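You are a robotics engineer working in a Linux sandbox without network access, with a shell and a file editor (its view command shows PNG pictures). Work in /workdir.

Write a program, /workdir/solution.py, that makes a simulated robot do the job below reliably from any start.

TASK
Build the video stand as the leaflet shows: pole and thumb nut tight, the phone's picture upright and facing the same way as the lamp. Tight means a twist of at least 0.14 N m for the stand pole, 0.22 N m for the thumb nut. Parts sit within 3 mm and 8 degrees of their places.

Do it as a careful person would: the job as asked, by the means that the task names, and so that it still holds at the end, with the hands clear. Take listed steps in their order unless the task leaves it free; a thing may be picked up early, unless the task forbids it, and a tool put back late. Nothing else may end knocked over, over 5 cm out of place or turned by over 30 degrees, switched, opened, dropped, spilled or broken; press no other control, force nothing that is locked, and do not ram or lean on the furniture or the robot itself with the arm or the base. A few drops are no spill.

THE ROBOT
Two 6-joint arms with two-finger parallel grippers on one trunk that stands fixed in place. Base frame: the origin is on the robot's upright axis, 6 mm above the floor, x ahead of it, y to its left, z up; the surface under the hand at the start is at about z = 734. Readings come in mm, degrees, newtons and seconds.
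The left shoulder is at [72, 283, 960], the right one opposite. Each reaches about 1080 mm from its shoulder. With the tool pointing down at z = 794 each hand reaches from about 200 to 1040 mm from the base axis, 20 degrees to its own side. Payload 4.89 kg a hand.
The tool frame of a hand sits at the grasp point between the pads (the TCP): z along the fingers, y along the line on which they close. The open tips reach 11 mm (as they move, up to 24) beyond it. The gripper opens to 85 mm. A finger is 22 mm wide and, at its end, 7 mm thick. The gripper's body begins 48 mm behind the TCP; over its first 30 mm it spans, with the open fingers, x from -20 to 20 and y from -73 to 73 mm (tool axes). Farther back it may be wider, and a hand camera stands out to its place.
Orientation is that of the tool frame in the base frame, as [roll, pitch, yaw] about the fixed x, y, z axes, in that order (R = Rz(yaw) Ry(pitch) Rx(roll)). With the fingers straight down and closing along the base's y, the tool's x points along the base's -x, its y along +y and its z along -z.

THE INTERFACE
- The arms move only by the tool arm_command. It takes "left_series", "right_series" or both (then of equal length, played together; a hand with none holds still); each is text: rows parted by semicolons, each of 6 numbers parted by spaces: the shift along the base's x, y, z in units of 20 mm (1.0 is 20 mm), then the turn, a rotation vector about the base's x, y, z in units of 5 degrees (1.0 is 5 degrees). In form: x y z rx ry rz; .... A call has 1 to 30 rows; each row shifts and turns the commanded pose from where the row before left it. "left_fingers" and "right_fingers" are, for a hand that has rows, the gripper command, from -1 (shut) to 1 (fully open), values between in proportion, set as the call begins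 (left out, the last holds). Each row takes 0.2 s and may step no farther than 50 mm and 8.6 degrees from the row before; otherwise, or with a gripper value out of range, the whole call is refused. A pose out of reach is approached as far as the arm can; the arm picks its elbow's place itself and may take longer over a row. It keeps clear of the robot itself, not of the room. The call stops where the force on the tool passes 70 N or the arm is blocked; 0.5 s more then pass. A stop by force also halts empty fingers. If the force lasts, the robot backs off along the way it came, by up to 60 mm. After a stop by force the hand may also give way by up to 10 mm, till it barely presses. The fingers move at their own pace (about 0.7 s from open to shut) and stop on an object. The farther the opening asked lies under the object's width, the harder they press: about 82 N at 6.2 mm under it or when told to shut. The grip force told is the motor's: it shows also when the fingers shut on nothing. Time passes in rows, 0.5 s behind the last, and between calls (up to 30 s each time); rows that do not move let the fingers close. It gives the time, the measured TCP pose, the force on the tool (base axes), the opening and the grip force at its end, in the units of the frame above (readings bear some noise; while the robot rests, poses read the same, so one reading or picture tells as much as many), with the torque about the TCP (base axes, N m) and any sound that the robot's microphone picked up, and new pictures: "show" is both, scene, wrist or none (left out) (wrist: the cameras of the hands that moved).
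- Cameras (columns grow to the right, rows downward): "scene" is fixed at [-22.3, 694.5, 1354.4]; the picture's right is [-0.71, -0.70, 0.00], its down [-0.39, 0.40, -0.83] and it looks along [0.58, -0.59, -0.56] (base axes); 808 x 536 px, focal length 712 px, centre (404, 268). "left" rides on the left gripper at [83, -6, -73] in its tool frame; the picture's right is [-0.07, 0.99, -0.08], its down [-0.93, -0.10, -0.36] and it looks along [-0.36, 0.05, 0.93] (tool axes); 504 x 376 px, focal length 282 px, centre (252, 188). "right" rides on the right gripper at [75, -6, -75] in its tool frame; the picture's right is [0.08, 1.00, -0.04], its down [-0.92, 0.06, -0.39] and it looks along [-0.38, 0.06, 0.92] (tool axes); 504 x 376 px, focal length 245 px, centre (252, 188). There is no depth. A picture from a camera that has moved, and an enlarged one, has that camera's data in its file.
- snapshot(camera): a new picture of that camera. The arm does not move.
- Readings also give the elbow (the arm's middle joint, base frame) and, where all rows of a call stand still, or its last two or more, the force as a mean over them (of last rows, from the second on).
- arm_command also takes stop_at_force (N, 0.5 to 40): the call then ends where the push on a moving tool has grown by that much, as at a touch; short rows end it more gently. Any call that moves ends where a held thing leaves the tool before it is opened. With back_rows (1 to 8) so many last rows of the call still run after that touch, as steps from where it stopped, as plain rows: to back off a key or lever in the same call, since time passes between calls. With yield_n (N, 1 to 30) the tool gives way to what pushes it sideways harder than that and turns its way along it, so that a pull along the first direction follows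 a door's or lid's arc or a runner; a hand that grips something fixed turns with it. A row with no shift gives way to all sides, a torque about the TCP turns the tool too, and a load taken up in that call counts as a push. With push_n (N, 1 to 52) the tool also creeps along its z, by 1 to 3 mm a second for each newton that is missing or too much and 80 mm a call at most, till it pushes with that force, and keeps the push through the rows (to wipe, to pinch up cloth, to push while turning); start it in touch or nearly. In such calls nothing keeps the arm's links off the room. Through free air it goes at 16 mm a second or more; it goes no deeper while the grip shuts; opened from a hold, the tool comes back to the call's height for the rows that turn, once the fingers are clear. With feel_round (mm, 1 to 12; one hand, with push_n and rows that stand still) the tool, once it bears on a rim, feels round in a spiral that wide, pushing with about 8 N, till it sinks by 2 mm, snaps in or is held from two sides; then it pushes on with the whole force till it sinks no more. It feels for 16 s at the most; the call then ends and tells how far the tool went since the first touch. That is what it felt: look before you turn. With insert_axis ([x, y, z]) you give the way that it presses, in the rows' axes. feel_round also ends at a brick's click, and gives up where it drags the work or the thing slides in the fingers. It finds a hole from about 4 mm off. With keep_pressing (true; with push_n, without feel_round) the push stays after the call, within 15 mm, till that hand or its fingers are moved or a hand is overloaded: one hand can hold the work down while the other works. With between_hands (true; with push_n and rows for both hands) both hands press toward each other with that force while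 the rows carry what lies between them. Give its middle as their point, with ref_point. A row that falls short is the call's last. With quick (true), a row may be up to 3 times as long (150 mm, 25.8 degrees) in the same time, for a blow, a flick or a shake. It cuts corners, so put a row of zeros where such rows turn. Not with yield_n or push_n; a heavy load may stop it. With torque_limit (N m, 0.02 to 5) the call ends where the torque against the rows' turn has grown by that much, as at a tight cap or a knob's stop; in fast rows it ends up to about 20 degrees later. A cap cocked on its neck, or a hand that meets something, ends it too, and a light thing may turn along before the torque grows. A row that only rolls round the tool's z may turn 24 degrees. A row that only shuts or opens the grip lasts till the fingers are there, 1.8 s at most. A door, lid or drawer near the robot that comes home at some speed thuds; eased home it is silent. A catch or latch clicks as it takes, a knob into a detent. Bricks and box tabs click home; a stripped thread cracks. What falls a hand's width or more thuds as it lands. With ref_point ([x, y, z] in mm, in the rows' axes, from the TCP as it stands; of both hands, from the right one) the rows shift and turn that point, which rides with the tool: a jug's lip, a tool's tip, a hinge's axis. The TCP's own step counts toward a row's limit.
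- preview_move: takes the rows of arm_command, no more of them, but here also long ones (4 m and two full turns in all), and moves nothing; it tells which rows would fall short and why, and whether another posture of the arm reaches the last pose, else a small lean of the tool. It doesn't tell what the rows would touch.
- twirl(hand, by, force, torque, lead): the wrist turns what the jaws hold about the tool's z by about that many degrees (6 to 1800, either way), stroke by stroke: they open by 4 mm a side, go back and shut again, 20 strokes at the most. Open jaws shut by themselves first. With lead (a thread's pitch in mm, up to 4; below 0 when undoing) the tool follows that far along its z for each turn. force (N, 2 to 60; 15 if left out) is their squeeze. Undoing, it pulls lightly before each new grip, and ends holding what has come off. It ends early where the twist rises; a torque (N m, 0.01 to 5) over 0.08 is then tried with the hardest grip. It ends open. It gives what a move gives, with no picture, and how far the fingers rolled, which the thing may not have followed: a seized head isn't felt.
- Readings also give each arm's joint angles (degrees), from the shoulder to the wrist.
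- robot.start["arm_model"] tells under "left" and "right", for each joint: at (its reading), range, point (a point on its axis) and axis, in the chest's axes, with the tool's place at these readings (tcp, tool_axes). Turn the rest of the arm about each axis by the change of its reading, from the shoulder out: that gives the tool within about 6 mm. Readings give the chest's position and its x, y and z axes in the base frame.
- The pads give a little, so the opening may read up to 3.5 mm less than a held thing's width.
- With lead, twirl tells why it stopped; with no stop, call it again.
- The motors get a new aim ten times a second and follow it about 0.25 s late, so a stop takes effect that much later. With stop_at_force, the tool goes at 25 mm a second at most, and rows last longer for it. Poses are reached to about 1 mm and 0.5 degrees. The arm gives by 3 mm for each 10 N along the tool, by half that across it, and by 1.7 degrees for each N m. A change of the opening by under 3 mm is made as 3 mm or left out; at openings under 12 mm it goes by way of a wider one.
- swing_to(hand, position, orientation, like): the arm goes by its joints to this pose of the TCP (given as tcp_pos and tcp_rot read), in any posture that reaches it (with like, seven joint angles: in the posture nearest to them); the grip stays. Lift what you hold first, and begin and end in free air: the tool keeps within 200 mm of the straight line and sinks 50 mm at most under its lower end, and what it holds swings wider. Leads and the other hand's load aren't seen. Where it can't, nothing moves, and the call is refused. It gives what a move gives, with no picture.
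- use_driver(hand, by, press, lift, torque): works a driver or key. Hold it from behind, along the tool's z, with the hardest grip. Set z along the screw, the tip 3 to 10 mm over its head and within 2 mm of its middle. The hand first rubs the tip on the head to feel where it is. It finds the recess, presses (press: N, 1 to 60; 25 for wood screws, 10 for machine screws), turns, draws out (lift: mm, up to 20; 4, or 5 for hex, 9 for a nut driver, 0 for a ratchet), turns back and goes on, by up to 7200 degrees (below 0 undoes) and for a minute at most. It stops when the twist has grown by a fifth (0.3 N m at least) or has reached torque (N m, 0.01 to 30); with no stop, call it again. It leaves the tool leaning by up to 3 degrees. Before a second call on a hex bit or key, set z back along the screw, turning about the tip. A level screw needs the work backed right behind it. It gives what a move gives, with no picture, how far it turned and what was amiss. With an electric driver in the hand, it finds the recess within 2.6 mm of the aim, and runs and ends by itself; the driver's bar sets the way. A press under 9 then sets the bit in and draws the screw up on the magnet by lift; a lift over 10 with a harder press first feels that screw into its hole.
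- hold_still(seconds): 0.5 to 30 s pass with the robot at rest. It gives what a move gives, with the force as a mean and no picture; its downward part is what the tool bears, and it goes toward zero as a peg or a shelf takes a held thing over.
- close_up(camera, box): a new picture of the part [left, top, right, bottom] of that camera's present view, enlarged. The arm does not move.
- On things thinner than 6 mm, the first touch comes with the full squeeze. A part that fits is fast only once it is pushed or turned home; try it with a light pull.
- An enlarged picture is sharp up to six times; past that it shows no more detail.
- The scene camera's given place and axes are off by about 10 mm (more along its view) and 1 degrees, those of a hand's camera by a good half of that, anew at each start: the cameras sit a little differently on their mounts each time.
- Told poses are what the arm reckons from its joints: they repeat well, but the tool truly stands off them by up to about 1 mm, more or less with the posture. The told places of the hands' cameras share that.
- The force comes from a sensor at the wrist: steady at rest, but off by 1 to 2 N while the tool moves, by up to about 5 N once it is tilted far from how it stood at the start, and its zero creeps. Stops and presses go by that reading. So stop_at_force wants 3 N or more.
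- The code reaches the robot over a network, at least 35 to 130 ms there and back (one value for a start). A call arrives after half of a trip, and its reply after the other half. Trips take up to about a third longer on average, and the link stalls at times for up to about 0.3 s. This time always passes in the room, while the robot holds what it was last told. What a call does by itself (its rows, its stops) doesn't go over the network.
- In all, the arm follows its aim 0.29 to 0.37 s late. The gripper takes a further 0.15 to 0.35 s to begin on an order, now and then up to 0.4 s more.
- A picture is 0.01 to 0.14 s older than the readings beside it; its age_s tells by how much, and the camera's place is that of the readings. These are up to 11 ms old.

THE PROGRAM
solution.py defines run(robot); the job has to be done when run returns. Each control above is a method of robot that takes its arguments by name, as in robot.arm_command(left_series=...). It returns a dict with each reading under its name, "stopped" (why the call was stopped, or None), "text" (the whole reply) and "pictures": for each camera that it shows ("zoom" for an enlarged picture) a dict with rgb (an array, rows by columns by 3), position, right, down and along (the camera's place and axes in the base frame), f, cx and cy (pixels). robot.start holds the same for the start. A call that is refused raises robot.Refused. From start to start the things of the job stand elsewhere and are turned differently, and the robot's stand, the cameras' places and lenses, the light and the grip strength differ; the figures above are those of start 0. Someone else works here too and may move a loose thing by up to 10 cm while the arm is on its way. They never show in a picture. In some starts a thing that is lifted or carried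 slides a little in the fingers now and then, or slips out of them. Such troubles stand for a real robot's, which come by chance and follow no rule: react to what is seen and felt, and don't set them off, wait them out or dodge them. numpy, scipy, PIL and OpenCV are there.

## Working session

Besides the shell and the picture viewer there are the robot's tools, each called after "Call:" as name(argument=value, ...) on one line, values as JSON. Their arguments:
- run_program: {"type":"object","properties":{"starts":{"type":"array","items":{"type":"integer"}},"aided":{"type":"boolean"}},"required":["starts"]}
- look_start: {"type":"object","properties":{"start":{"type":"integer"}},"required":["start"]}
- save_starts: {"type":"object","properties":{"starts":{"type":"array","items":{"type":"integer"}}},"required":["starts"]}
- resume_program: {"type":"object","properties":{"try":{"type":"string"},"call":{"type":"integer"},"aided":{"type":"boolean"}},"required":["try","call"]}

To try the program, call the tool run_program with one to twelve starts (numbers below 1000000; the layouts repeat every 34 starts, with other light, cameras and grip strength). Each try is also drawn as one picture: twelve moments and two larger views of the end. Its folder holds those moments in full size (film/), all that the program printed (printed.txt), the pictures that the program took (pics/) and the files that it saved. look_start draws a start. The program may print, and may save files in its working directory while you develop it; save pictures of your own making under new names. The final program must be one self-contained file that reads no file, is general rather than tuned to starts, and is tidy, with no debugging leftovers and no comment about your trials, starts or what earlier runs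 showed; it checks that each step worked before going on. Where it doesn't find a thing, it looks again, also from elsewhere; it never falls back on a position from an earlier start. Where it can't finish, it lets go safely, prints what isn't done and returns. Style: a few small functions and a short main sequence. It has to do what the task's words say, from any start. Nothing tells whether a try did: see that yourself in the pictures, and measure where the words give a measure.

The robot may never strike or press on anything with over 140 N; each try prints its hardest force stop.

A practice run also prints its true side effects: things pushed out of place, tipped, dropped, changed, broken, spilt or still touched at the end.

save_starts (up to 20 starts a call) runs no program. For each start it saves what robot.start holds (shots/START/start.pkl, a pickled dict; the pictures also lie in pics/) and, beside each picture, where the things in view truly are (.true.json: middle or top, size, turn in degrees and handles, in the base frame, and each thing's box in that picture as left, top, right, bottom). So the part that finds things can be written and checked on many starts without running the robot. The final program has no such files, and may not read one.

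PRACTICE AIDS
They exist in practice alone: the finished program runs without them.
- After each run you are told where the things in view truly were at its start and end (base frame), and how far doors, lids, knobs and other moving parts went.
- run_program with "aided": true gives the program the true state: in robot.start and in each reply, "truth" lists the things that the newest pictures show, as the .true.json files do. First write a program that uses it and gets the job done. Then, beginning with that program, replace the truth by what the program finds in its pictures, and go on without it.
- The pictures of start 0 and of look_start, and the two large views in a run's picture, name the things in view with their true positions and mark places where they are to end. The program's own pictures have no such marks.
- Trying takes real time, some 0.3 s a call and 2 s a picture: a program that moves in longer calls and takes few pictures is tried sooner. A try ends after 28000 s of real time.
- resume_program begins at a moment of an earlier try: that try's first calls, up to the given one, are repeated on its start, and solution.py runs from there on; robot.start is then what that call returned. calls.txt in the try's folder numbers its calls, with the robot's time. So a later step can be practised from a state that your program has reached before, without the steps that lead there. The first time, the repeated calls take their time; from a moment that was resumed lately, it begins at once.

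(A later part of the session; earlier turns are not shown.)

View /workdir/view/a.png

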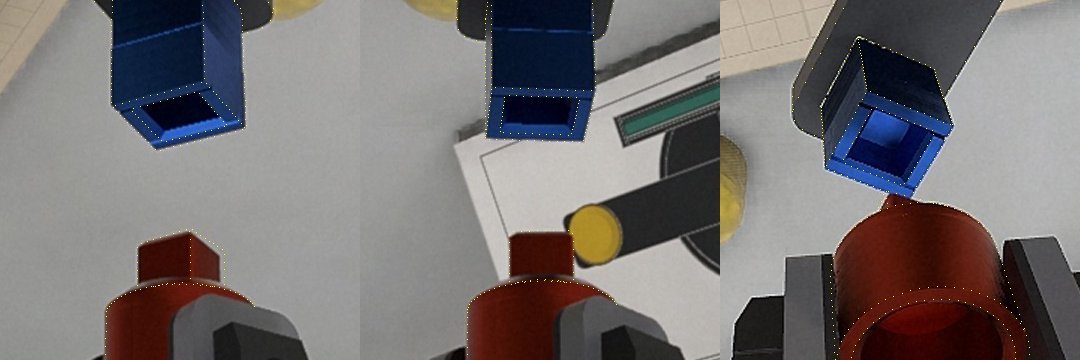

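```bash
cd /workdir && wc -l src/*.py && cat src/h_handle.py src/i_main.py
```

```text
  198 src/a_geometry.py
  150 src/b_parts.py
  175 src/c_arm.py
  283 src/d_vision.py
  183 src/e_bench.py
  213 src/f_search.py
  152 src/g_plan.py
  210 src/h_handle.py
  127 src/i_main.py
 1691 total
# ---------------------------------------------------------------- handling the parts

HOVER = 26          # how far over its seat's rim a part is measured; it may have slid down in the fingers
TOUCH = 4           # the force at which a lowered part counts as resting
SNUG = 0.08         # the twist, in N m, that tells that a thread is run down
PITCH = 1.25
WRIST_END = 155     # how far the wrist may roll


def let_go(arm, distance=APPROACH):
    arm.load = None
    arm.fingers(wide_enough(arm.opening))
    arm.move(arm.aim @ pose(-Z * distance), step=10)


def close_on(part, plan):
    arm = plan.arm
    arm.fingers(plan.width - plan.squeeze)
    if part.kind is not WINDSCREEN and not max(plan.width - 4.5, 1) < arm.opening < plan.width + 2:
        let_go(arm)
        raise Setback(f"the fingers missed the {part.name}")
    arm.take(part, plan.hold)


def grasp(bench, part, plan):
    arm, tool = plan.arm, part.pose @ inv(plan.hold)
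    bench.set_fingers(arm, plan.opening)
    bench.go(arm, tool @ pose(-Z * APPROACH))
    seen, view = replace(part), bench.close_view(arm, part.middle, 2 * part.shape.radius + 30)
    score, = fit([[seen]], [view], bench.things(), (3, 2, 1.5), level=[seen])
    if score < 0.7 * LIKELY or norm(view.project(seen.middle) - view.project(part.middle)) * view.grain > 4:
        raise Setback(f"the {part.name} is no longer where it was")
    arm.reach(tool @ pose(-Z * (APPROACH - 6)))
    arm.move(arm.aim @ pose(Z * (APPROACH - 6)), stop_at_force=8)
    if not arm.near(tool):
        arm.move(tool @ pose(-Z * APPROACH))
        raise Setback(f"the fingers met something beside the {part.name}")
    close_on(part, plan)


def pick_up(bench, part, plan):
    bench.park(bench.other(plan.arm))
    grasp(bench, part, plan)
    way_out = part.pose[:3, 2] if part.pose[2, 2] > 0.98 else Z
    plan.arm.move(pose(way_out * max(25, part.kind.depth + 8)) @ plan.arm.aim, step=5, stop_at_force=8)


def hover(bench, arm, target, depth):
    """Brings the held part over the target, and the other hand's camera to where it sees it from another side."""
    part = arm.load
    bench.go(arm, pose(Z * (depth + HOVER)) @ target @ inv(arm.hold))
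    low = part.shape.cloud[(part.shape.cloud[:, 2] < 11) & (np.abs(part.shape.cloud[:, 0]) < 40)]
    for share in 0.55, 0.35, 0.15:
        if go_and_see(bench, bench.other(arm), put(part.frame, thinned(low, 60)), [arm.eye], (68, 55), 270, share):
            break


def measure(bench, arm, *groups):
    """Measures how the part sits in the hand, and the groups of things under it, with both hands' cameras.

    The part may have slid or swung between the pads, but it can't lean towards one of them.
    """
    part, others = arm.load, bench.things()
    views = [bench.close_view(each, part.pose[:3, 3] - HOVER / 2 * Z, 1.2 * part.shape.radius + 75) for each in bench.arms]
    downhill, locked = unit(arm.tool[:3, 1] * arm.tool[2, 1] - Z), np.cross(arm.tool[:3, 1], part.pose[:3, 2])
    taken = arm.tool @ arm.first_hold

    def worth(guess):
        score, = fit([[guess]], views, others, ROUNDS[1:], locked=locked)
        return score - (norm((guess.pose - taken)[:3, 3]) + angle_between(guess.pose[:3, 2], taken[:3, 2])) / 500
    seen = max([replace(part)] + [replace(part, pose=pose(downhill * slide) @ taken) for slide in range(0, 25, 6)], key=worth)
    if min(fit([[seen], *groups], views, others, ROUNDS[1:] + (1, 1), level=bench.parts, locked=locked)) < 0.7 * LIKELY:
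        raise Setback(f"the {part.name} and its place don't look as they should")
    part.pose, arm.hold = seen.pose, inv(arm.tool) @ seen.pose


def lower(arm, target, depth):
    """Lowers the held part straight onto the target; gives how far above that it came to rest."""
    above = pose(Z * (depth + 4)) @ target @ inv(arm.hold)
    arm.reach(above, step=5, stop_at_force=2 * TOUCH)
    if arm.near(above):
        arm.move(pose(-Z * (depth + 7)) @ arm.aim, step=1.5, stop_at_force=TOUCH)
    return (arm.load.pose - target)[2, 3]


def set_down(bench, arm, target):
    part = arm.load
    hover(bench, arm, target, 10)
    with suppress(Setback):
        measure(bench, arm)
    lower(arm, target, 10)
    let_go(arm)
    part.pose = target


def hand_over(bench, part, first, second):
    pick_up(bench, part, first)
    bench.go(first.arm, first.target @ inv(first.hold))
    bench.set_fingers(second.arm, second.opening)
    bench.go(second.arm, part.pose @ inv(second.hold) @ pose(-Z * 2 * APPROACH))
    measure(bench, first.arm)
    grasp(bench, part, second)
    let_go(first.arm, 2 * APPROACH)


def catch_thread(bench, arm, slack):
    """Presses the held part onto its thread and turns it about its own axis.

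    Tells whether a light pull is then held back, or loads the hand beyond the slack force that it felt in free air.
    """
    def clockwise(angle):
        return [turned(arm.aim, -Z * turn, arm.load.middle) for turn in np.linspace(0, angle, int(abs(angle)) // 8 + 2)]
    bench.park(bench.other(arm))
    arm.follow(clockwise(min(0, WRIST_END - 180 - arm.roll)))
    arm.follow(clockwise(180), push_n=6, torque_limit=SNUG)
    arm.ease()
    rest = arm.aim
    arm.move(pose(Z * 4.5) @ rest, step=1)
    if caught := arm.force[2] < slack - 2.5 or (arm.tool - rest)[2, 3] < 1:
        arm.move(rest, step=1)
    return caught


def insert(bench, plan):
    """Puts the held part into its seat and lets go, or starts it on its thread; gives the plan back.

    Where the part lands on the rim, it is measured again and tried a little to the sides.
    """
    arm, part = plan.arm, plan.arm.load
    depth = part.kind.depth * part.size
    on_parent, across = inv(part.parent.pose) @ plan.target, 1.3 * (plan.target @ inv(plan.hold))[:3, 1]
    for nudge in 0 * Z, 0 * Z, np.cross(across, Z), np.cross(Z, across), across, -across:
        hover(bench, arm, part.parent.pose @ on_parent, depth)
        measure(bench, arm, bench.stand(part.parent))
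        above, slack = arm.aim, arm.force[2]
        short = lower(arm, pose(nudge) @ part.parent.pose @ on_parent, depth)
        if short < 2.5 and not part.kind.torque:
            let_go(arm)
            return plan
        if short < depth + 2 and part.kind.torque and catch_thread(bench, arm, slack):
            return plan
        arm.move(pose(Z * (above - arm.aim)[2, 3]) @ arm.aim, step=8)
    raise Setback(f"the {part.name} did not go in")


def press_home(bench, part):
    """Pushes the part down onto its seat with the tips of the shut fingers."""
    top = part.seats()[0][:3, 3] + Z * (part.shape.corners[:, 2].max() * part.size + tip_reach(0))
    space, tools = Space(bench, bench.things(part)), [pose(top, Z * yaw) @ pose(turn=X * 180) for yaw in range(0, 360, 30)]
    arm, tool = min(product(bench.arms, tools), key=lambda way: strain(space, way[0], hand_shape(0), way[1], APPROACH))
    bench.set_fingers(arm, 0)
    bench.go(arm, pose(Z * APPROACH) @ tool)
    arm.move(pose(-Z * 5) @ tool, step=1.5, stop_at_force=TOUCH)
    arm.move(pose(Z * APPROACH) @ tool, step=10)


def on_axis(arm, part):
    """The tool's pose, turned as it is, for a deep grip on the part at the end of its thread."""
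    grip = part.kind.grips[0]
    level = (grip.point[2] - grip.depths[0]) * part.size + tip_reach(grip.width * part.size)
    return pose(part.seats()[0][:3, 3] + Z * level, Z * heading(arm.tool)) @ pose(turn=X * 180)


def run_down(bench, arm):
    """Spins the part between the fingers down its thread; tells whether it came to a stop."""
    for _ in range(4):
        if arm.read(bench.robot.twirl(hand=arm.side, by=1800, force=30, torque=SNUG, lead=PITCH))["stopped"]:
            return arm.opening > arm.grip
    return False


def tighten(part, plan, torque, push):
    """Grips hard and turns on degree by degree, pressing so that the foot stays put; tells whether that torque was felt.

    It gives up once the fingers have slid so far down that they might rub on something else.
    """
    arm, level = plan.arm, on_axis(plan.arm, part)[2, 3]
    arm.move(pose(Z * (level + 2 - arm.tool[2, 3])) @ arm.aim @ pose(turn=Z * min(0, WRIST_END - 60 - arm.roll)))
    slack = arm.moment[2]
    close_on(part, plan)
    for _ in range(45):
        arm.follow([arm.aim @ pose(turn=Z)] * 2, push_n=push)
        tight, sunk = arm.moment[2] - slack > torque, arm.tool[2, 3] < level - 2.5
        if tight or sunk:
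            break
    arm.ease()
    arm.load = None
    return tight and not sunk


def screw_tight(bench, part, plan):
    """Sets the hand true to the thread, runs the part down, tightens it and lets go; tells whether it got tight."""
    arm, tight = plan.arm, False
    bench.park(bench.other(arm))
    let_go(arm, 0)
    arm.reach(pose(Z * (part.pose - part.seats()[0])[2, 3]) @ on_axis(arm, part))
    for margin, push in (2.2, 18), (2, 26), (1.65, 16), (1.5, 28), (1.25, 22):
        if not run_down(bench, arm) or (tight := tighten(part, plan, margin * part.kind.torque, push)):
            break
    let_go(arm)
    return tight


def sits(bench, part, views):
    """Whether the views show the part in a seat; if so, it counts as fitted."""
    score, _ = fit([[part], bench.stand(part.parent)], views, bench.things(), ROUNDS[2:] + (1,), level=[part.parent])
    seat = min(part.seats(), key=lambda seat: norm(turn_between(seat, part.pose)))
    if score > 0.7 * LIKELY and alike(part.pose, seat, 2.5, 30) and angle_between(part.pose[:3, 2], Z) < 6:
        part.pose, part.fitted = seat if part.kind is BAR else part.seats()[0], True
    return part.fitted
# ---------------------------------------------------------------- the job

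def rearrange(bench, part, seats):
    """Lays the part down so that it can be taken better; if it can't be taken at all, moves a near neighbour."""
    if part.pose[2, 2] < -0.8:
        plan = first_of(moving_plan(bench, part, pose(turn=axis * 90)) for axis in (X, -X, Y, -Y))
    else:
        plan = first_of(staging_plan(bench, part, seats, attitude) for attitude in (np.eye(4), part.pose))
    if plan and Space(bench, bench.things(part)).beside(hand_shape(plan.opening), part.pose @ inv(plan.hold)) < 3:
        plan = moving_plan(bench, part, part.pose) or plan
    gaps = {thing: thing.shape.gap(put(inv(thing.frame) @ part.frame, part.shape.cloud)).min()
            for thing in bench.things(bench.board, bench.leaflet, part) if not thing.fitted}
    for thing in [part] + sorted((thing for thing in gaps if gaps[thing] < 70), key=gaps.get):
        if thing is not part:
            locate(bench, thing)
        if plan := plan or moving_plan(bench, thing, thing.pose):
            pick_up(bench, thing, plan)
            return set_down(bench, plan.arm, plan.target)
    raise Setback(f"no grip on the {part.name} is within reach")


def fetch(bench, part):
    """Gets the part into a hand so that it can be fitted, laying it better first where needed, and gives that plan."""
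    for _ in range(4):
        seats = roomiest(bench, part) if part.kind is BAR else part.seats()
        if plan := direct_plan(bench, part, seats):
            pick_up(bench, part, plan)
            return plan
        if (part.kind.symmetry > 90 or part.pose[2, 2] < -0.5) and (relay := relay_plans(bench, part, seats)):
            hand_over(bench, part, *relay)
            return relay[1]
        rearrange(bench, part, seats)
        locate(bench, part)
    raise Setback(f"the {part.name} can't be taken the way it has to go in")


def put_aside(bench):
    """Lays down what the hands still hold, upright or as it lay; at worst right under where it is."""
    for arm in filter(lambda arm: arm.busy, bench.arms):
        part, space = arm.load, Space(bench, bench.things(arm.load))
        tools = [place @ inv(arm.hold) for attitude in (np.eye(4), arm.source) for place in free_places(bench, part, attitude)]
        for tool in sorted(tools, key=lambda tool: lean(tool) / 10 + strain(space, arm, arm.hand, tool, 25))[:4]:
            with suppress(Setback):
                set_down(bench, arm, tool @ arm.hold)
            if not arm.busy:
                break
        else:
            arm.move(pose(-Z * bench.height(arm.tool[:3, 3])) @ arm.aim, step=5, stop_at_force=TOUCH)
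            let_go(arm)


def regrip(bench, part):
    """Takes hold of a part that is on its thread already, and gives the plan for that."""
    seat = part.seats()[0]
    part.pose = pose(part.middle - replace(part, pose=seat).middle) @ seat
    if not (plan := direct_plan(bench, part, [seat])):
        raise Setback(f"no grip on the {part.name} is within reach")
    grasp(bench, part, plan)
    return plan


def over_seat(part):
    offset = min((part.middle - replace(part, pose=seat).middle for seat in part.seats()), key=norm)
    return norm(offset[:2]) < 7 and abs(offset[2]) < part.kind.depth + 2


def inspect(bench, part):
    """Whether the part sits in its place, wherever the work on it has pushed the stand."""
    locate_stand(bench)
    part.pose = part.seats()[0]
    return sits(bench, part, close_views(bench, part))


def fit_part(bench, part):
    """One try at fitting the part, from wherever it is; tells whether it worked. What clings to its seat is never lifted."""
    views = locate(bench, part)
    begun = over_seat(part)
    if part.kind.torque:
        plan = regrip(bench, part) if begun else insert(bench, fetch(bench, part))
        return screw_tight(bench, part, plan) and inspect(bench, part)
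    if begun and sits(bench, part, views):
        return True
    if part.kind is not WINDSCREEN:
        insert(bench, fetch(bench, part))
        return sits(bench, part, [bench.close_view(arm, part.middle, 2 * part.shape.radius + 40) for arm in bench.arms])
    if not begun:
        insert(bench, fetch(bench, part))
    press_home(bench, part)
    return inspect(bench, part)


def install(bench, part):
    """Fits the part, or makes sure that it still sits in its place."""
    part.fitted = False
    for arm in bench.arms:
        arm.barred.clear()
    for _ in range(10):
        try:
            put_aside(bench)
            if fit_part(bench, part):
                return print(f"The {part.name} is in its place.")
            print(f"Trying again: the {part.name} is not fast in its place.")
        except (Setback, bench.robot.Refused) as setback:
            if part.pose is None:
                raise
            print(f"Trying again: {setback}.")
        with suppress(Setback):
            put_aside(bench)
        locate_stand(bench)
    raise Setback(f"the {part.name} could not be fitted")


def run(robot):
    bench = Bench(robot)
    topmost = [part for part in bench.parts if not part.kind.torque and all(other.parent is not part for other in bench.parts)]
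    try:
        survey(bench)
        locate_stand(bench)
        for part in bench.parts[1:] + topmost:
            install(bench, part)
        print("The video stand is built.")
    except Exception as trouble:
        print(f"Stopped: {trouble}. Not fitted:", ", ".join(part.name for part in bench.parts if not part.fitted))
        with suppress(Setback):
            put_aside(bench)
    for arm in 2 * bench.arms:
        bench.park(arm)
```

```bash
cd /workdir && cat src/a_geometry.py src/b_parts.py src/c_arm.py
```

```text
"""Builds the live video stand in the order of its leaflet.

The hand cameras find each part by matching a model of it to their pictures. Grips and paths are chosen for their
clearance, a part is measured again in the hand above its seat, and every step is checked by camera or by force.
Lengths are in mm, angles in degrees and forces in N; a pose is a 4 x 4 matrix, in the base frame unless said.
"""
from contextlib import suppress
from dataclasses import dataclass, replace
from functools import cached_property, lru_cache, partial
from itertools import islice, pairwise, product

import cv2
import numpy as np
from numpy.linalg import inv, norm
from scipy import ndimage
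from scipy.spatial import ConvexHull, KDTree
from scipy.spatial.distance import cdist
from scipy.spatial.transform import Rotation


class Setback(Exception):
    """A step did not go as planned."""


# ---------------------------------------------------------------- geometry

X, Y, Z = np.eye(3)


def pose(shift=(0, 0, 0), turn=(0, 0, 0)):
    matrix = np.eye(4)
    matrix[:3, :3] = cv2.Rodrigues(np.radians(turn))[0]
    matrix[:3, 3] = shift
    return matrix


def put(frame, points):
    return points @ frame[:3, :3].T + frame[:3, 3]


def unit(vectors):
    return vectors / (norm(vectors, axis=-1, keepdims=True) + 1e-12)


def turn_between(start, end):
    """The rotation vector that turns one pose into the other."""
    return Rotation.from_matrix(end[:3, :3] @ start[:3, :3].T).as_rotvec(degrees=True)


def angle_between(a, b):
    return np.degrees(np.arccos(np.clip(unit(a) @ unit(b), -1, 1)))


def alike(a, b, distance, angle):
    return norm(a[:3, 3] - b[:3, 3]) < distance and norm(turn_between(a, b)) < angle


def heading(frame):
    return np.degrees(np.arctan2(frame[1, 0], frame[0, 0]))


def turned(frame, turn, pivot):
    return pose(pivot, turn) @ pose(-pivot) @ frame


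def line(start, end, step=45):
    """Poses on the straight way to the end, each within one row of the one before."""
    shift, turn = end[:3, 3] - start[:3, 3], turn_between(start, end)
    count = int(max(norm(shift) / step, norm(turn) / 8)) + 1
    return [pose(shift * t) @ turned(start, turn * t, start[:3, 3]) for t in np.arange(1, count + 1) / count]


def in_rows(stations):
    """A path through the stations in as few rows as the arm takes."""
    kept = [stations[0]]
    for here, after in pairwise(stations[1:]):
        if len(line(kept[-1], after)) > 2:
            kept.append(here)
    return [tool for a, b in pairwise(kept + stations[-1:]) for tool in line(a, b)]


def best_first(scored):
    return sorted(scored, key=lambda item: -item[0])


def first_of(results):
    return next(filter(None, results), None)


def extent(points):
    return norm(np.ptp(points, axis=0))


def thinned(items, most):
    return items if len(items) <= most else items[np.linspace(0, len(items) - 1, most).astype(int)]


def box(x, y, z, at=(0, 0)):
    """The corners of a box; x and y are half widths or ranges, z is a range."""
    spans = [(-span, span) if np.isscalar(span) else span for span in (x, y, z)]
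    return np.array(list(product(*spans)), float) + (*at, 0)


def rod(*rings, at=(0, 0)):
    """The corners of a round body, from rings of (radius, height)."""
    a = np.linspace(0, 2 * np.pi, 4 * int(2.5 * np.sqrt(rings[0][0])), endpoint=False)
    return np.vstack([np.c_[r * np.cos(a), r * np.sin(a), z + 0 * a] for r, z in rings]) + (*at, 0)


def patch(x, y, z, at=(0, 0)):
    return box(x, y, (z - 0.01, z + 0.02), at)


def spot(radius, z, at=(0, 0)):
    return rod((radius, z - 0.01), (radius, z + 0.02), at=at)


class Shape:
    """A body made of convex solids, each given as (colour, corners)."""

    def __init__(self, *solids):
        self.colours = [colour for colour, _ in solids]
        self.hulls = [ConvexHull(corners) for _, corners in solids]
        self.steps = [np.clip(np.ptp(corners, axis=0).max() / 60, 1.5, 6) for _, corners in solids]
        planes = [np.unique(hull.equations.round(5), axis=0) for hull in self.hulls]
        self.planes = np.vstack(planes)
        self.firsts = np.cumsum([0] + [len(p) for p in planes[:-1]])
        self.corners = np.vstack([corners for _, corners in solids])
        self.middle = (self.corners.min(0) + self.corners.max(0)) / 2
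        self.radius = norm(self.corners - self.middle, axis=1).max()

    @cached_property
    def edges(self):
        """Samples along the edges: points, tangents, the normals of the two faces that meet there, and colours."""
        samples = []
        for hull, step, colour in zip(self.hulls, self.steps, self.colours):
            for (face, k), other in np.ndenumerate(hull.neighbors):
                normals = hull.equations[[face, other], :3]
                a, b = hull.points[np.delete(hull.simplices[face], k)]
                if other > face and normals[0] @ normals[1] < 0.9999 and norm(b - a) > 0.3:
                    count = max(1, round(norm(b - a) / step))
                    samples += [(a + (b - a) * (i + 0.5) / count, unit(b - a), *normals, colour) for i in range(count)]
        return [np.array(column) for column in zip(*samples)]

    @cached_property
    def skin(self):
        """Samples of the outer faces: points, normals and colours."""
        random, samples, colours = np.random.default_rng(0), [], []
        for hull, step, colour in zip(self.hulls, self.steps, self.colours):
            a, b, c = hull.points[hull.simplices.T]
            areas = norm(np.cross(b - a, c - a), axis=1)
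            faces = random.choice(len(areas), int(hull.area / step ** 2 / 3), p=areas / areas.sum())
            points = np.einsum("nk,nkj->nj", random.dirichlet((1, 1, 1), len(faces)), hull.points[hull.simplices[faces]])
            samples.append(np.c_[points, hull.equations[faces, :3]])
            colours += [colour] * len(faces)
        points, normals = np.hsplit(np.vstack(samples), 2)
        outer = self.gap(points + 0.005 * normals) > 0
        return points[outer], normals[outer], np.array(colours)[outer]

    @cached_property
    def cloud(self):
        """Evenly spread points that stand for the body in clearance checks."""
        points = np.vstack([self.corners, self.edges[0], self.skin[0]])
        return points[np.unique((points / 3).round(), axis=0, return_index=True)[1]]

    def gap(self, points):
        """How far each point lies outside the body."""
        heights = self.planes[:, :3] @ points.T + self.planes[:, 3:]
        return np.min([rows.max(0) for rows in np.split(heights, self.firsts[1:])], axis=0)

    def hides(self, points, eye):
        """Whether the body lies between each point and the eye; the eye's own housing does not count."""
        near = points @ self.planes[:, :3].T + self.planes[:, 3]
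        drop = near - (self.planes[:, :3] @ eye + self.planes[:, 3]) + 1e-9
        crossing = near / drop
        enters = np.maximum.reduceat(np.where(drop > 0, crossing, 0), self.firsts, axis=1)
        leaves = np.minimum.reduceat(np.where(drop < 0, crossing, 1), self.firsts, axis=1)
        return (enters < np.minimum(leaves, 1 - 25 / norm(points - eye, axis=1, keepdims=True))).any(1)

    def seen_edges(self, eye, most):
        """Points on the edges that show from the eye, the way out across each and, on the outline, the colour within."""
        points, _, left, right, _ = self.edges
        a, b = ((eye - points) * left).sum(1) > 0, ((eye - points) * right).sum(1) > 0
        chosen = thinned(np.flatnonzero((a != b) | (a & ((left * right).sum(1) < 0.6))), most)
        chosen = chosen[~self.hides(points[chosen] + 0.1 * (left[chosen] + right[chosen]), eye)]
        points, tangents, left, right, colours = (column[chosen] for column in self.edges)
        across = unit(np.cross(tangents, points - eye))
        across *= np.sign((across * (left + right)).sum(1, keepdims=True) + 1e-9)
        return points, across, np.where(self.hides(2 * (points + across) - eye, eye), ANY, colours)

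    def seen_skin(self, eye, most):
        """Points and colours of the coloured faces that show from the eye."""
        points, normals, colours = self.skin
        facing = thinned(np.flatnonzero(((unit(eye - points) * normals).sum(1) > 0.3) & (colours != ANY)), most)
        facing = facing[~self.hides(points[facing] + 0.1 * normals[facing], eye)]
        return points[facing], colours[facing]


# ---------------------------------------------------------------- the parts
# Each model has its origin under its middle or peg, z up and -y to the front. All of a set share one size factor.

DARK, PALE, BEIGE, BLUE, RED, YELLOW, GREEN, ANY = range(8)
ROUND = 15      # the step in which a round part's turn about its own axis is tried
BOARD_HALF, BOARD_TOP = np.array([330, 150]), 12
PEG = box(5.9, 5.9, (0, 11))
BAR_SOCKETS = (-105, 0), (105, 0), (0, -48)
BOARD_SOCKETS = (-268, 90), (-178, 90), (-228, 5), (168, 5), (230, 5)


@dataclass(frozen=True)
class Grip:
    point: tuple            # lies between the pads
    width: float
    yaws: tuple             # lines on which the fingers may close; 0 is the part's x
    depths: tuple           # how far the tips may reach past the point, best first
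    squeeze: float = 8      # how far under the width the fingers are told to go
    roll: float = 0         # 90 where the fingers close along the part's z instead of its y


@dataclass(frozen=True)
class Kind:
    shape: Shape                # the colour of its first solid is what the search goes by
    symmetry: int = 360         # the turn about z after which it looks the same
    rests: tuple = ((0, 0),)    # the tilts about x and y in which it lies still
    grips: tuple = ()
    depth: float = 0            # how far it sinks into or over its seat
    torque: float = 0           # the N m from which it is tight, if it has a thread
    twins: tuple = ()           # turns about its middle after which it looks much the same


def rounded(x, y, z, radius):
    """A plate in the x-z plane with round corners."""
    cuts = radius * (1 - np.sin(np.radians([0, 30, 60, 90])))
    return np.vstack([box(x - a, y, (z[0] + b, z[1] - b)) for a, b in zip(cuts, cuts[::-1])])


ALL_ROUND = tuple(range(0, 180, ROUND))
ON_ANY_SIDE = (0, 0), (90, 0), (180, 0)

BOARD = Kind(Shape(
    (BEIGE, box(*BOARD_HALF, (0, BOARD_TOP))), (ANY, rod((16, 12), (16, 24), at=(292, 5))),
    (ANY, box(23.5, 11.6, (12, 24), (232, -70))), (ANY, box(72.6, 11.8, (12, 26), (232, 94))),
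    (ANY, box(36.5, 7, (12, 24), (168, -110))), *[(ANY, box(15.5, 15.5, (12, 23.5), at)) for at in BOARD_SOCKETS],
    *[(ANY, patch(7.3, 7.3, 23.5, at)) for at in BOARD_SOCKETS]))
BOARD_OUTLINE = Kind(Shape((BEIGE, np.r_[box(*BOARD_HALF, (5, 11.8)), box(*BOARD_HALF - 0.2, (5, 12))])))
LEAFLET = Kind(Shape(
    (RED, spot(9.7, 0.04, (105.5, 45.4))), (YELLOW, spot(9.7, 0.04, (167.5, 45.4))), (DARK, spot(34.2, 0, (105.5, 45.4))),
    (ANY, box(210, (0, 297), (-2, 0)))), rests=((60, 0),))
FOOT = Kind(Shape(
    (DARK, rod((58, 2), (58, 12), (54, 16))), (ANY, rod((4, 16), (4, 26), (3, 28)))), ROUND)
POLE = Kind(Shape(
    (DARK, rod((13.1, 22), (13.1, 50))), (PALE, rod((13, 0), (13, 22))), (PALE, rod((13, 50), (13, 58), (12, 59))),
    (ANY, rod((4, 59), (4, 80), (3, 81)))), ROUND, ((0, 0), (90, 0)),
    (Grip((0, 0, 38), 26, ALL_ROUND, (12, 6, 2), squeeze=26),), depth=10, torque=0.14)
BAR = Kind(Shape(
    (DARK, rounded(123, (0, 12), (-16, 16), 6)[:, [0, 2, 1]]), (DARK, box(10, (-38, -16), (0, 12))),
    (ANY, box(10, (-58, -38), (0, 12))), (ANY, spot(4.2, 12)),
    *[(ANY, patch(half, half, 12, at)) for at in BAR_SOCKETS for half in (10, 7.2)]),
    grips=tuple(Grip((x, 0, 6), 32, (90,), (4,)) for x in (26, -26, 45, -45)), depth=22)
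NUT = Kind(Shape(
    (RED, rod((15.9, 4), (15.9, 16))), (RED, rod((10, 0), (10, 4))), (ANY, spot(4.3, 16))), ROUND, (*ON_ANY_SIDE, (28, 0)),
    (Grip((0, 0, 10), 31, ALL_ROUND, (5, 3, 1), squeeze=31),), depth=10, torque=0.22, twins=(X * 180,))
RISER = Kind(Shape(
    (BLUE, box(10, 10, (11, 39.5))), (BLUE, PEG), (ANY, patch(7.25, 7.25, 39.5))), 90, ON_ANY_SIDE,
    (Grip((0, 0, 28), 20, (0, 90), (10, 5, 1)),), depth=11)
CRADLE = Kind(Shape(
    (DARK, box(70.4, 8.55, (11, 31.6))), (DARK, PEG), (DARK, patch(67.8, 6, 31.6))), 180, (*ON_ANY_SIDE, (50, 0), (0, 9)),
    (*[Grip((x, 0, 21.3), 17.1, (90,), (7, 3)) for x in (0, 20, -20)],
     *[Grip((x, 0, 21.3), 20.6, (90,), (6, 2), roll=90) for x in (30, -30, 45, -45)]), depth=11)
HOLDER = Kind(Shape(
    (RED, rod((14, 14), (14, 35), (8, 11))), (RED, PEG), (ANY, spot(11.9, 35))), 90, (*ON_ANY_SIDE, (60, 0), (44, 44)),
    (Grip((0, 0, 25), 28, ALL_ROUND, (9, 5, 2)),), depth=11, twins=(Z * 22, Z * 45, Z * 68))
LAMP = Kind(Shape(
    (DARK, box(21, (6, 23.7), (14, 40))), (DARK, box(35, 6, (14, 60))), (DARK, box(35, (-13, 23.7), (11, 14))),
    (DARK, PEG), (DARK, patch(19.6, (7.4, 22.5), 40)), (PALE, box(29.3, (-6.02, -5.99), (17.5, 57.5))),
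    *[(DARK, box(4, (-13, -10.5), (14, 60), (x, 0))) for x in (31, -31)],
    *[(DARK, box(1.7, (-10.5, -6), (14, 58), (x, 0))) for x in (33.3, -33.3)]),
    rests=((0, 0), (21, 0), (-31, 0), (93, 0), (-90, 0), (-131, 0), (180, 0), (0, 21), (0, -21), (0, 90), (0, -90)),
    grips=(Grip((0, 0, 40), 70, (0,), (10, 5, 0)), Grip((0, 0, 52), 12, (90,), (9,)),
           *[Grip((x, 0, 35.5), 49, (90,), (8, 4), roll=90) for x in (20, -20)]), depth=11)
MICROPHONE = Kind(Shape(
    (DARK, rod((10, 1), (10, 44))), (PALE, rod((10, 44), (10, 62), (8, 65)))), ROUND, ON_ANY_SIDE,
    (Grip((0, 0, 48), 20, ALL_ROUND, (10, 5, 1)),), depth=18)
BATTERY = Kind(Shape(
    (GREEN, np.r_[box(17.7, 5, (50, 57)), box(16.7, 6, (50, 57)), box(16.7, 5, (50, 58))]),
    (ANY, np.r_[box(17.7, 5, (0, 50)), box(16.7, 6, (0, 50))])), 180, (*ON_ANY_SIDE, (0, 90)),
    (Grip((0, 0, 46), 35.4, (0,), (6, 2, -1.5)), Grip((0, 0, 46), 12, (90,), (8, -1.5))), depth=24)
DIFFUSER = Kind(Shape(
    (YELLOW, np.r_[box(31, 1.5, (3, 54)), box(28, 1.5, (0, 57))])), 180, ((0, 0), (90, 0)),
    (Grip((0, 0, 51), 3, (90,), (3,)), Grip((0, 0, 16), 62, (0,), (0.5,))), depth=44)
WINDSCREEN = Kind(Shape(
    (YELLOW, rod((16.5, 0), (16.5, 29), (13, 34), (6, 37)))), ROUND, (*ON_ANY_SIDE, (28, 0)),
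    (Grip((0, 0, 25), 33, ALL_ROUND, (8, 4), squeeze=4),), depth=26)
PHONE = Kind(Shape(
    (GREEN, rounded(66, 4.2, (0, 64), 7)), (ANY, box(62, (-4.22, -4.19), (3, 61)))), 360, ((0, 0), (90, 0), (-90, 0)),
    (Grip((0, 0, 50), 8.4, (90,), (10,), squeeze=5), *[Grip((x, 0, 32), 64, (90,), (2.5,), roll=90) for x in (40, -40)]),
    depth=14, twins=(Z * 180,))


@dataclass(eq=False)
class Thing:
    name: str
    kind: Kind
    parent: "Thing" = None      # what it is fitted to
    seat: tuple = None          # where its origin then lies on that
    play: int = 360             # the step of the turns about z in which it may sit there
    pose: np.ndarray = None     # None while its place is not known
    size: float = 1.0
    fitted: bool = False

    @property
    def shape(self):
        return self.kind.shape

    @property
    def frame(self):
        """Takes points of the model to the base frame."""
        return self.pose * (self.size, self.size, self.size, 1)

    @property
    def middle(self):
        return put(self.frame, self.shape.middle)

    def seats(self):
        """All poses in which it sits properly on its parent."""
        return [self.parent.pose @ pose(np.multiply(self.seat, self.size), Z * turn) for turn in range(0, 360, self.play)]


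def kit():
    """The parts in the leaflet's order."""
    foot = Thing("stand foot", FOOT, fitted=True)
    pole = Thing("stand pole", POLE, foot, (0, 0, 18.2), ROUND)
    bar = Thing("cross bar", BAR, pole, (0, 0, 59), ROUND)
    nut = Thing("thumb nut", NUT, pole, (0, 0, 71), ROUND)
    lamp_riser = Thing("lamp's riser", RISER, bar, (*BAR_SOCKETS[0], 1), 90)
    mic_riser = Thing("microphone's riser", RISER, bar, (*BAR_SOCKETS[1], 1), 90)
    cradle = Thing("phone cradle", CRADLE, bar, (*BAR_SOCKETS[2], 1), 180)
    holder = Thing("microphone holder", HOLDER, mic_riser, (0, 0, 28.5), 90)
    lamp = Thing("video lamp", LAMP, lamp_riser, (0, 0, 28.5))
    microphone = Thing("microphone", MICROPHONE, holder, (0, 0, 17), ROUND)
    diffuser = Thing("amber diffuser", DIFFUSER, lamp, (0, -8.3, 16), 180)
    battery = Thing("lamp battery", BATTERY, lamp, (0, 15, 16), 180)
    windscreen = Thing("windscreen", WINDSCREEN, microphone, (0, 0, 38.5), ROUND)
    phone = Thing("demo phone", PHONE, cradle, (0, 0, 17.6))
    return [foot, pole, bar, nut, lamp_riser, mic_riser, cradle, holder, lamp, microphone, diffuser, battery,
            windscreen, phone]


# ---------------------------------------------------------------- the arms

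OPEN = 85
LINK_RADIUS = 62
PARKS = (330, 340, 1180), (330, 390, 1340), (640, 400, 1220)
GIVE = 0.3      # how far the arm gives for each newton along the tool


def tip_reach(opening):
    """How far the finger tips reach beyond the TCP; they swing forward as they shut."""
    return np.sqrt(57 ** 2 - (opening / 2 - 5.2) ** 2) - 32.3


@lru_cache(maxsize=None)
def hand_shape(*openings):
    """The room that the hand takes, in the tool frame, as its fingers move between these openings."""
    def finger(opening):
        y, z = opening / 2, tip_reach(opening)
        return [np.r_[box(11, (y, y + 7), (z - 38, z - 3)), box(8, (y, y + 7), (z - 38, z))],
                box(8, (y + 7, y + 14), (z - 38, z - 5)),
                np.r_[box(20, (y + 1, y + 18), (z - 52, z - 36)), box(15, (y + 1, y + 34), (z - 58, z - 42)),
                      box(20, (y / 3, 57 + y / 2), (-90, -66))]]
    links = [np.vstack(corners) for corners in zip(*map(finger, openings))]
    body = [box(22, 44, (-100, -46)), rod((42, -310), (42, -96))[::4], box((-58, -30), 22, (-122, -76)),
            box((64, 106), 25, (-122, -74)), box((30, 80), 15, (-130, -102))]
    return Shape(*[(DARK, corners) for corners in links + [link * (1, -1, 1) for link in links] + body])


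def camera_pose(picture):
    axes = np.array([picture["right"], picture["down"], picture["along"]]).T
    return pose(picture["position"], Rotation.from_matrix(axes).as_rotvec(degrees=True))


class Arm:
    def __init__(self, robot, side):
        start = robot.start
        self.robot, self.side, self.sign = robot, side, 1 if side == "left" else -1
        self.model = {key: np.array(value, float) for key, value in start["arm_model"][side].items()}
        self.chest = pose(start["chest position"])
        self.aim = None             # the commanded pose, from which the next rows count
        self.load = None            # the thing in the fingers
        self.hold = None            # its pose in the tool frame
        self.grip = 0               # the opening at which the fingers met it
        self.source = None          # its pose at that time
        self.first_hold = None      # the same in the tool frame
        self.barred = []            # poses that it has turned out not to reach
        self.read(start)
        self.parks = [pose(np.multiply(place, (1, self.sign, 1)), Y * 180) for place in PARKS]
        self.parked_links = [self.links(joints) for joints in map(self.solve, self.parks) if joints is not None]
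        self.mount = inv(self.tool) @ camera_pose(start["pictures"][side])
        self.focal = start["pictures"][side]["f"]
        self.mount_error = np.eye(4)
        self.white = None           # the camera's colour cast

    @property
    def hand(self):
        return hand_shape(round(self.opening))

    @property
    def busy(self):
        return self.load is not None

    @property
    def eye(self):
        return (self.tool @ self.mount)[:3, 3]

    @property
    def roll(self):
        """The wrist's angle, counted about the tool's z."""
        return self.joints[6] * np.sign(self.model["axis"][6] @ self.model["tool_axes"][2])

    @property
    def bodies(self):
        """The hand and its load, each with its frame on the tool."""
        return [(self.hand, np.eye(4))] + ([(self.load.shape, inv(self.tool) @ self.load.frame)] if self.load else [])

    def read(self, reply):
        position, angles, joints, self.force, self.moment, self.opening = (reply[f"{self.side}_{key}"] for key in (
            "tcp_pos", "tcp_rot", "joint angles", "wrist_force", "moment", "opening"))
        self.tool = pose(position, Rotation.from_euler("xyz", angles, degrees=True).as_rotvec(degrees=True))
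        self.joints = np.array(joints)
        if self.aim is None or reply["stopped"] or not self.near(self.aim):
            self.aim = self.tool
        if self.load:
            self.load.pose = self.tool @ self.hold
            if self.opening < max(self.grip - 3.7, 0.4 * self.grip):
                lost, self.load = self.load, None
                raise Setback(f"the {lost.name} slipped out of the fingers")
        return reply

    def near(self, goal):
        return alike(self.tool, goal, 4, 2)

    def follow(self, poses, opening=None, **options):
        """Runs the tool through these poses, a row each; tells why it was stopped, if it was."""
        if opening is not None:
            options[f"{self.side}_fingers"] = float(np.clip(2 * opening / OPEN - 1, -1, 1))
        for first in range(0, len(poses), 30):
            part = poses[first:first + 30]
            rows = [np.r_[(b[:3, 3] - a[:3, 3]) / 20, turn_between(a, b) / 5] for a, b in zip([self.aim] + part, part)]
            series = "; ".join(" ".join(f"{value:.5f}" for value in row) for row in rows)
            self.aim = part[-1]
            reply = self.read(self.robot.arm_command(**{f"{self.side}_series": series}, **options))
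            if self.aim is not part[-1] or "push_n" in options:
                self.aim = self.tool
                break
        return reply["stopped"]

    def move(self, goal, step=45, **options):
        return self.follow(line(self.aim, goal, step) + [goal], **options)

    def reach(self, goal, **options):
        """Moves to the goal and, unless stopped, takes up what the joints' play leaves of the way."""
        for _ in range(0 if self.move(goal, **options) else 3):
            left = (goal - self.tool)[:3, 3]
            if alike(self.tool, goal, 10, 3) and norm(left * (1, 1, 0.3)) > 0.35:
                self.move(pose(0.8 * left) @ self.aim)

    def fingers(self, opening):
        return self.follow([self.aim], opening)

    def take(self, part, hold):
        self.load, self.hold, self.grip, self.source, self.first_hold = part, hold, self.opening, part.pose, hold

    def ease(self):
        """Takes off what is left of a downward push."""
        self.move(pose(Z * GIVE * self.force[2]) @ self.aim)
        self.aim = self.tool

    def forward(self, joints):
        """The tool's pose, and a point on each joint's axis with that axis."""
        frame, points, axes = self.chest, [], []
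        for point, axis, angle in zip(self.model["point"], self.model["axis"], joints - self.model["at"]):
            points.append(put(frame, point))
            axes.append(frame[:3, :3] @ axis)
            joint = pose(point, axis * angle)
            joint[:3, 3] -= joint[:3, :3] @ point
            frame = frame @ joint
        tool = frame @ pose(self.model["tcp"])
        tool[:3, :3] = tool[:3, :3] @ self.model["tool_axes"].T
        return tool, np.array(points), np.array(axes)

    def solve(self, goal, seed=None):
        """Joint angles that reach the goal in the arm's usual posture, well within their ranges, or None."""
        if seed is None and any(alike(goal, barred, 60, 12) for barred in self.barred):
            return None
        joints = np.array(self.model["at"] if seed is None else seed)
        for _ in range(25):
            tool, points, axes = self.forward(joints)
            error = np.r_[goal[:3, 3] - tool[:3, 3], 300 * cv2.Rodrigues(goal[:3, :3] @ tool[:3, :3].T)[0][:, 0]]
            if norm(error) < 1:
                if seed is None:
                    joints[6] = (joints[6] + 180) % 360 - 180
                low, high = self.model["range"].T
                within = ((joints > low + 7) & (joints < high - 7)) | (low == high)
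                return joints if within.all() and 20 < joints[5] < 160 and joints[3] > 15 else None
            jacobian = np.r_[np.cross(axes, tool[:3, 3] - points).T, 300 * axes.T]
            step = np.degrees(np.linalg.solve(jacobian.T @ jacobian + 10 * np.eye(7), jacobian.T @ error))
            joints += step * min(1, 30 / np.abs(step).max())
        return None

    def can_yield(self, other, tool, joints):
        """Whether this arm can be parked clear of the other one in that pose."""
        return any(min(other.hand.gap(put(inv(tool), balls)).min(), cdist(other.links(joints), balls).min() - LINK_RADIUS)
                   > LINK_RADIUS + 18 for balls in self.parked_links)

    def links(self, joints):
        """Centres of balls that cover the arm from the shoulder to the wrist."""
        _, points, axes = self.forward(joints)
        shoulder, elbow, wrist, knuckle = points[[1, 3, 4, 5]]
        beside = elbow + axes[1] * ((shoulder - elbow) @ axes[1])
        chain = [shoulder, beside, elbow, wrist, knuckle, points[6] + axes[6] * ((knuckle - points[6]) @ axes[6])]
        return np.vstack([np.linspace(a, b, int(norm(b - a) / 45) + 2) for a, b in zip(chain, chain[1:])])
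```

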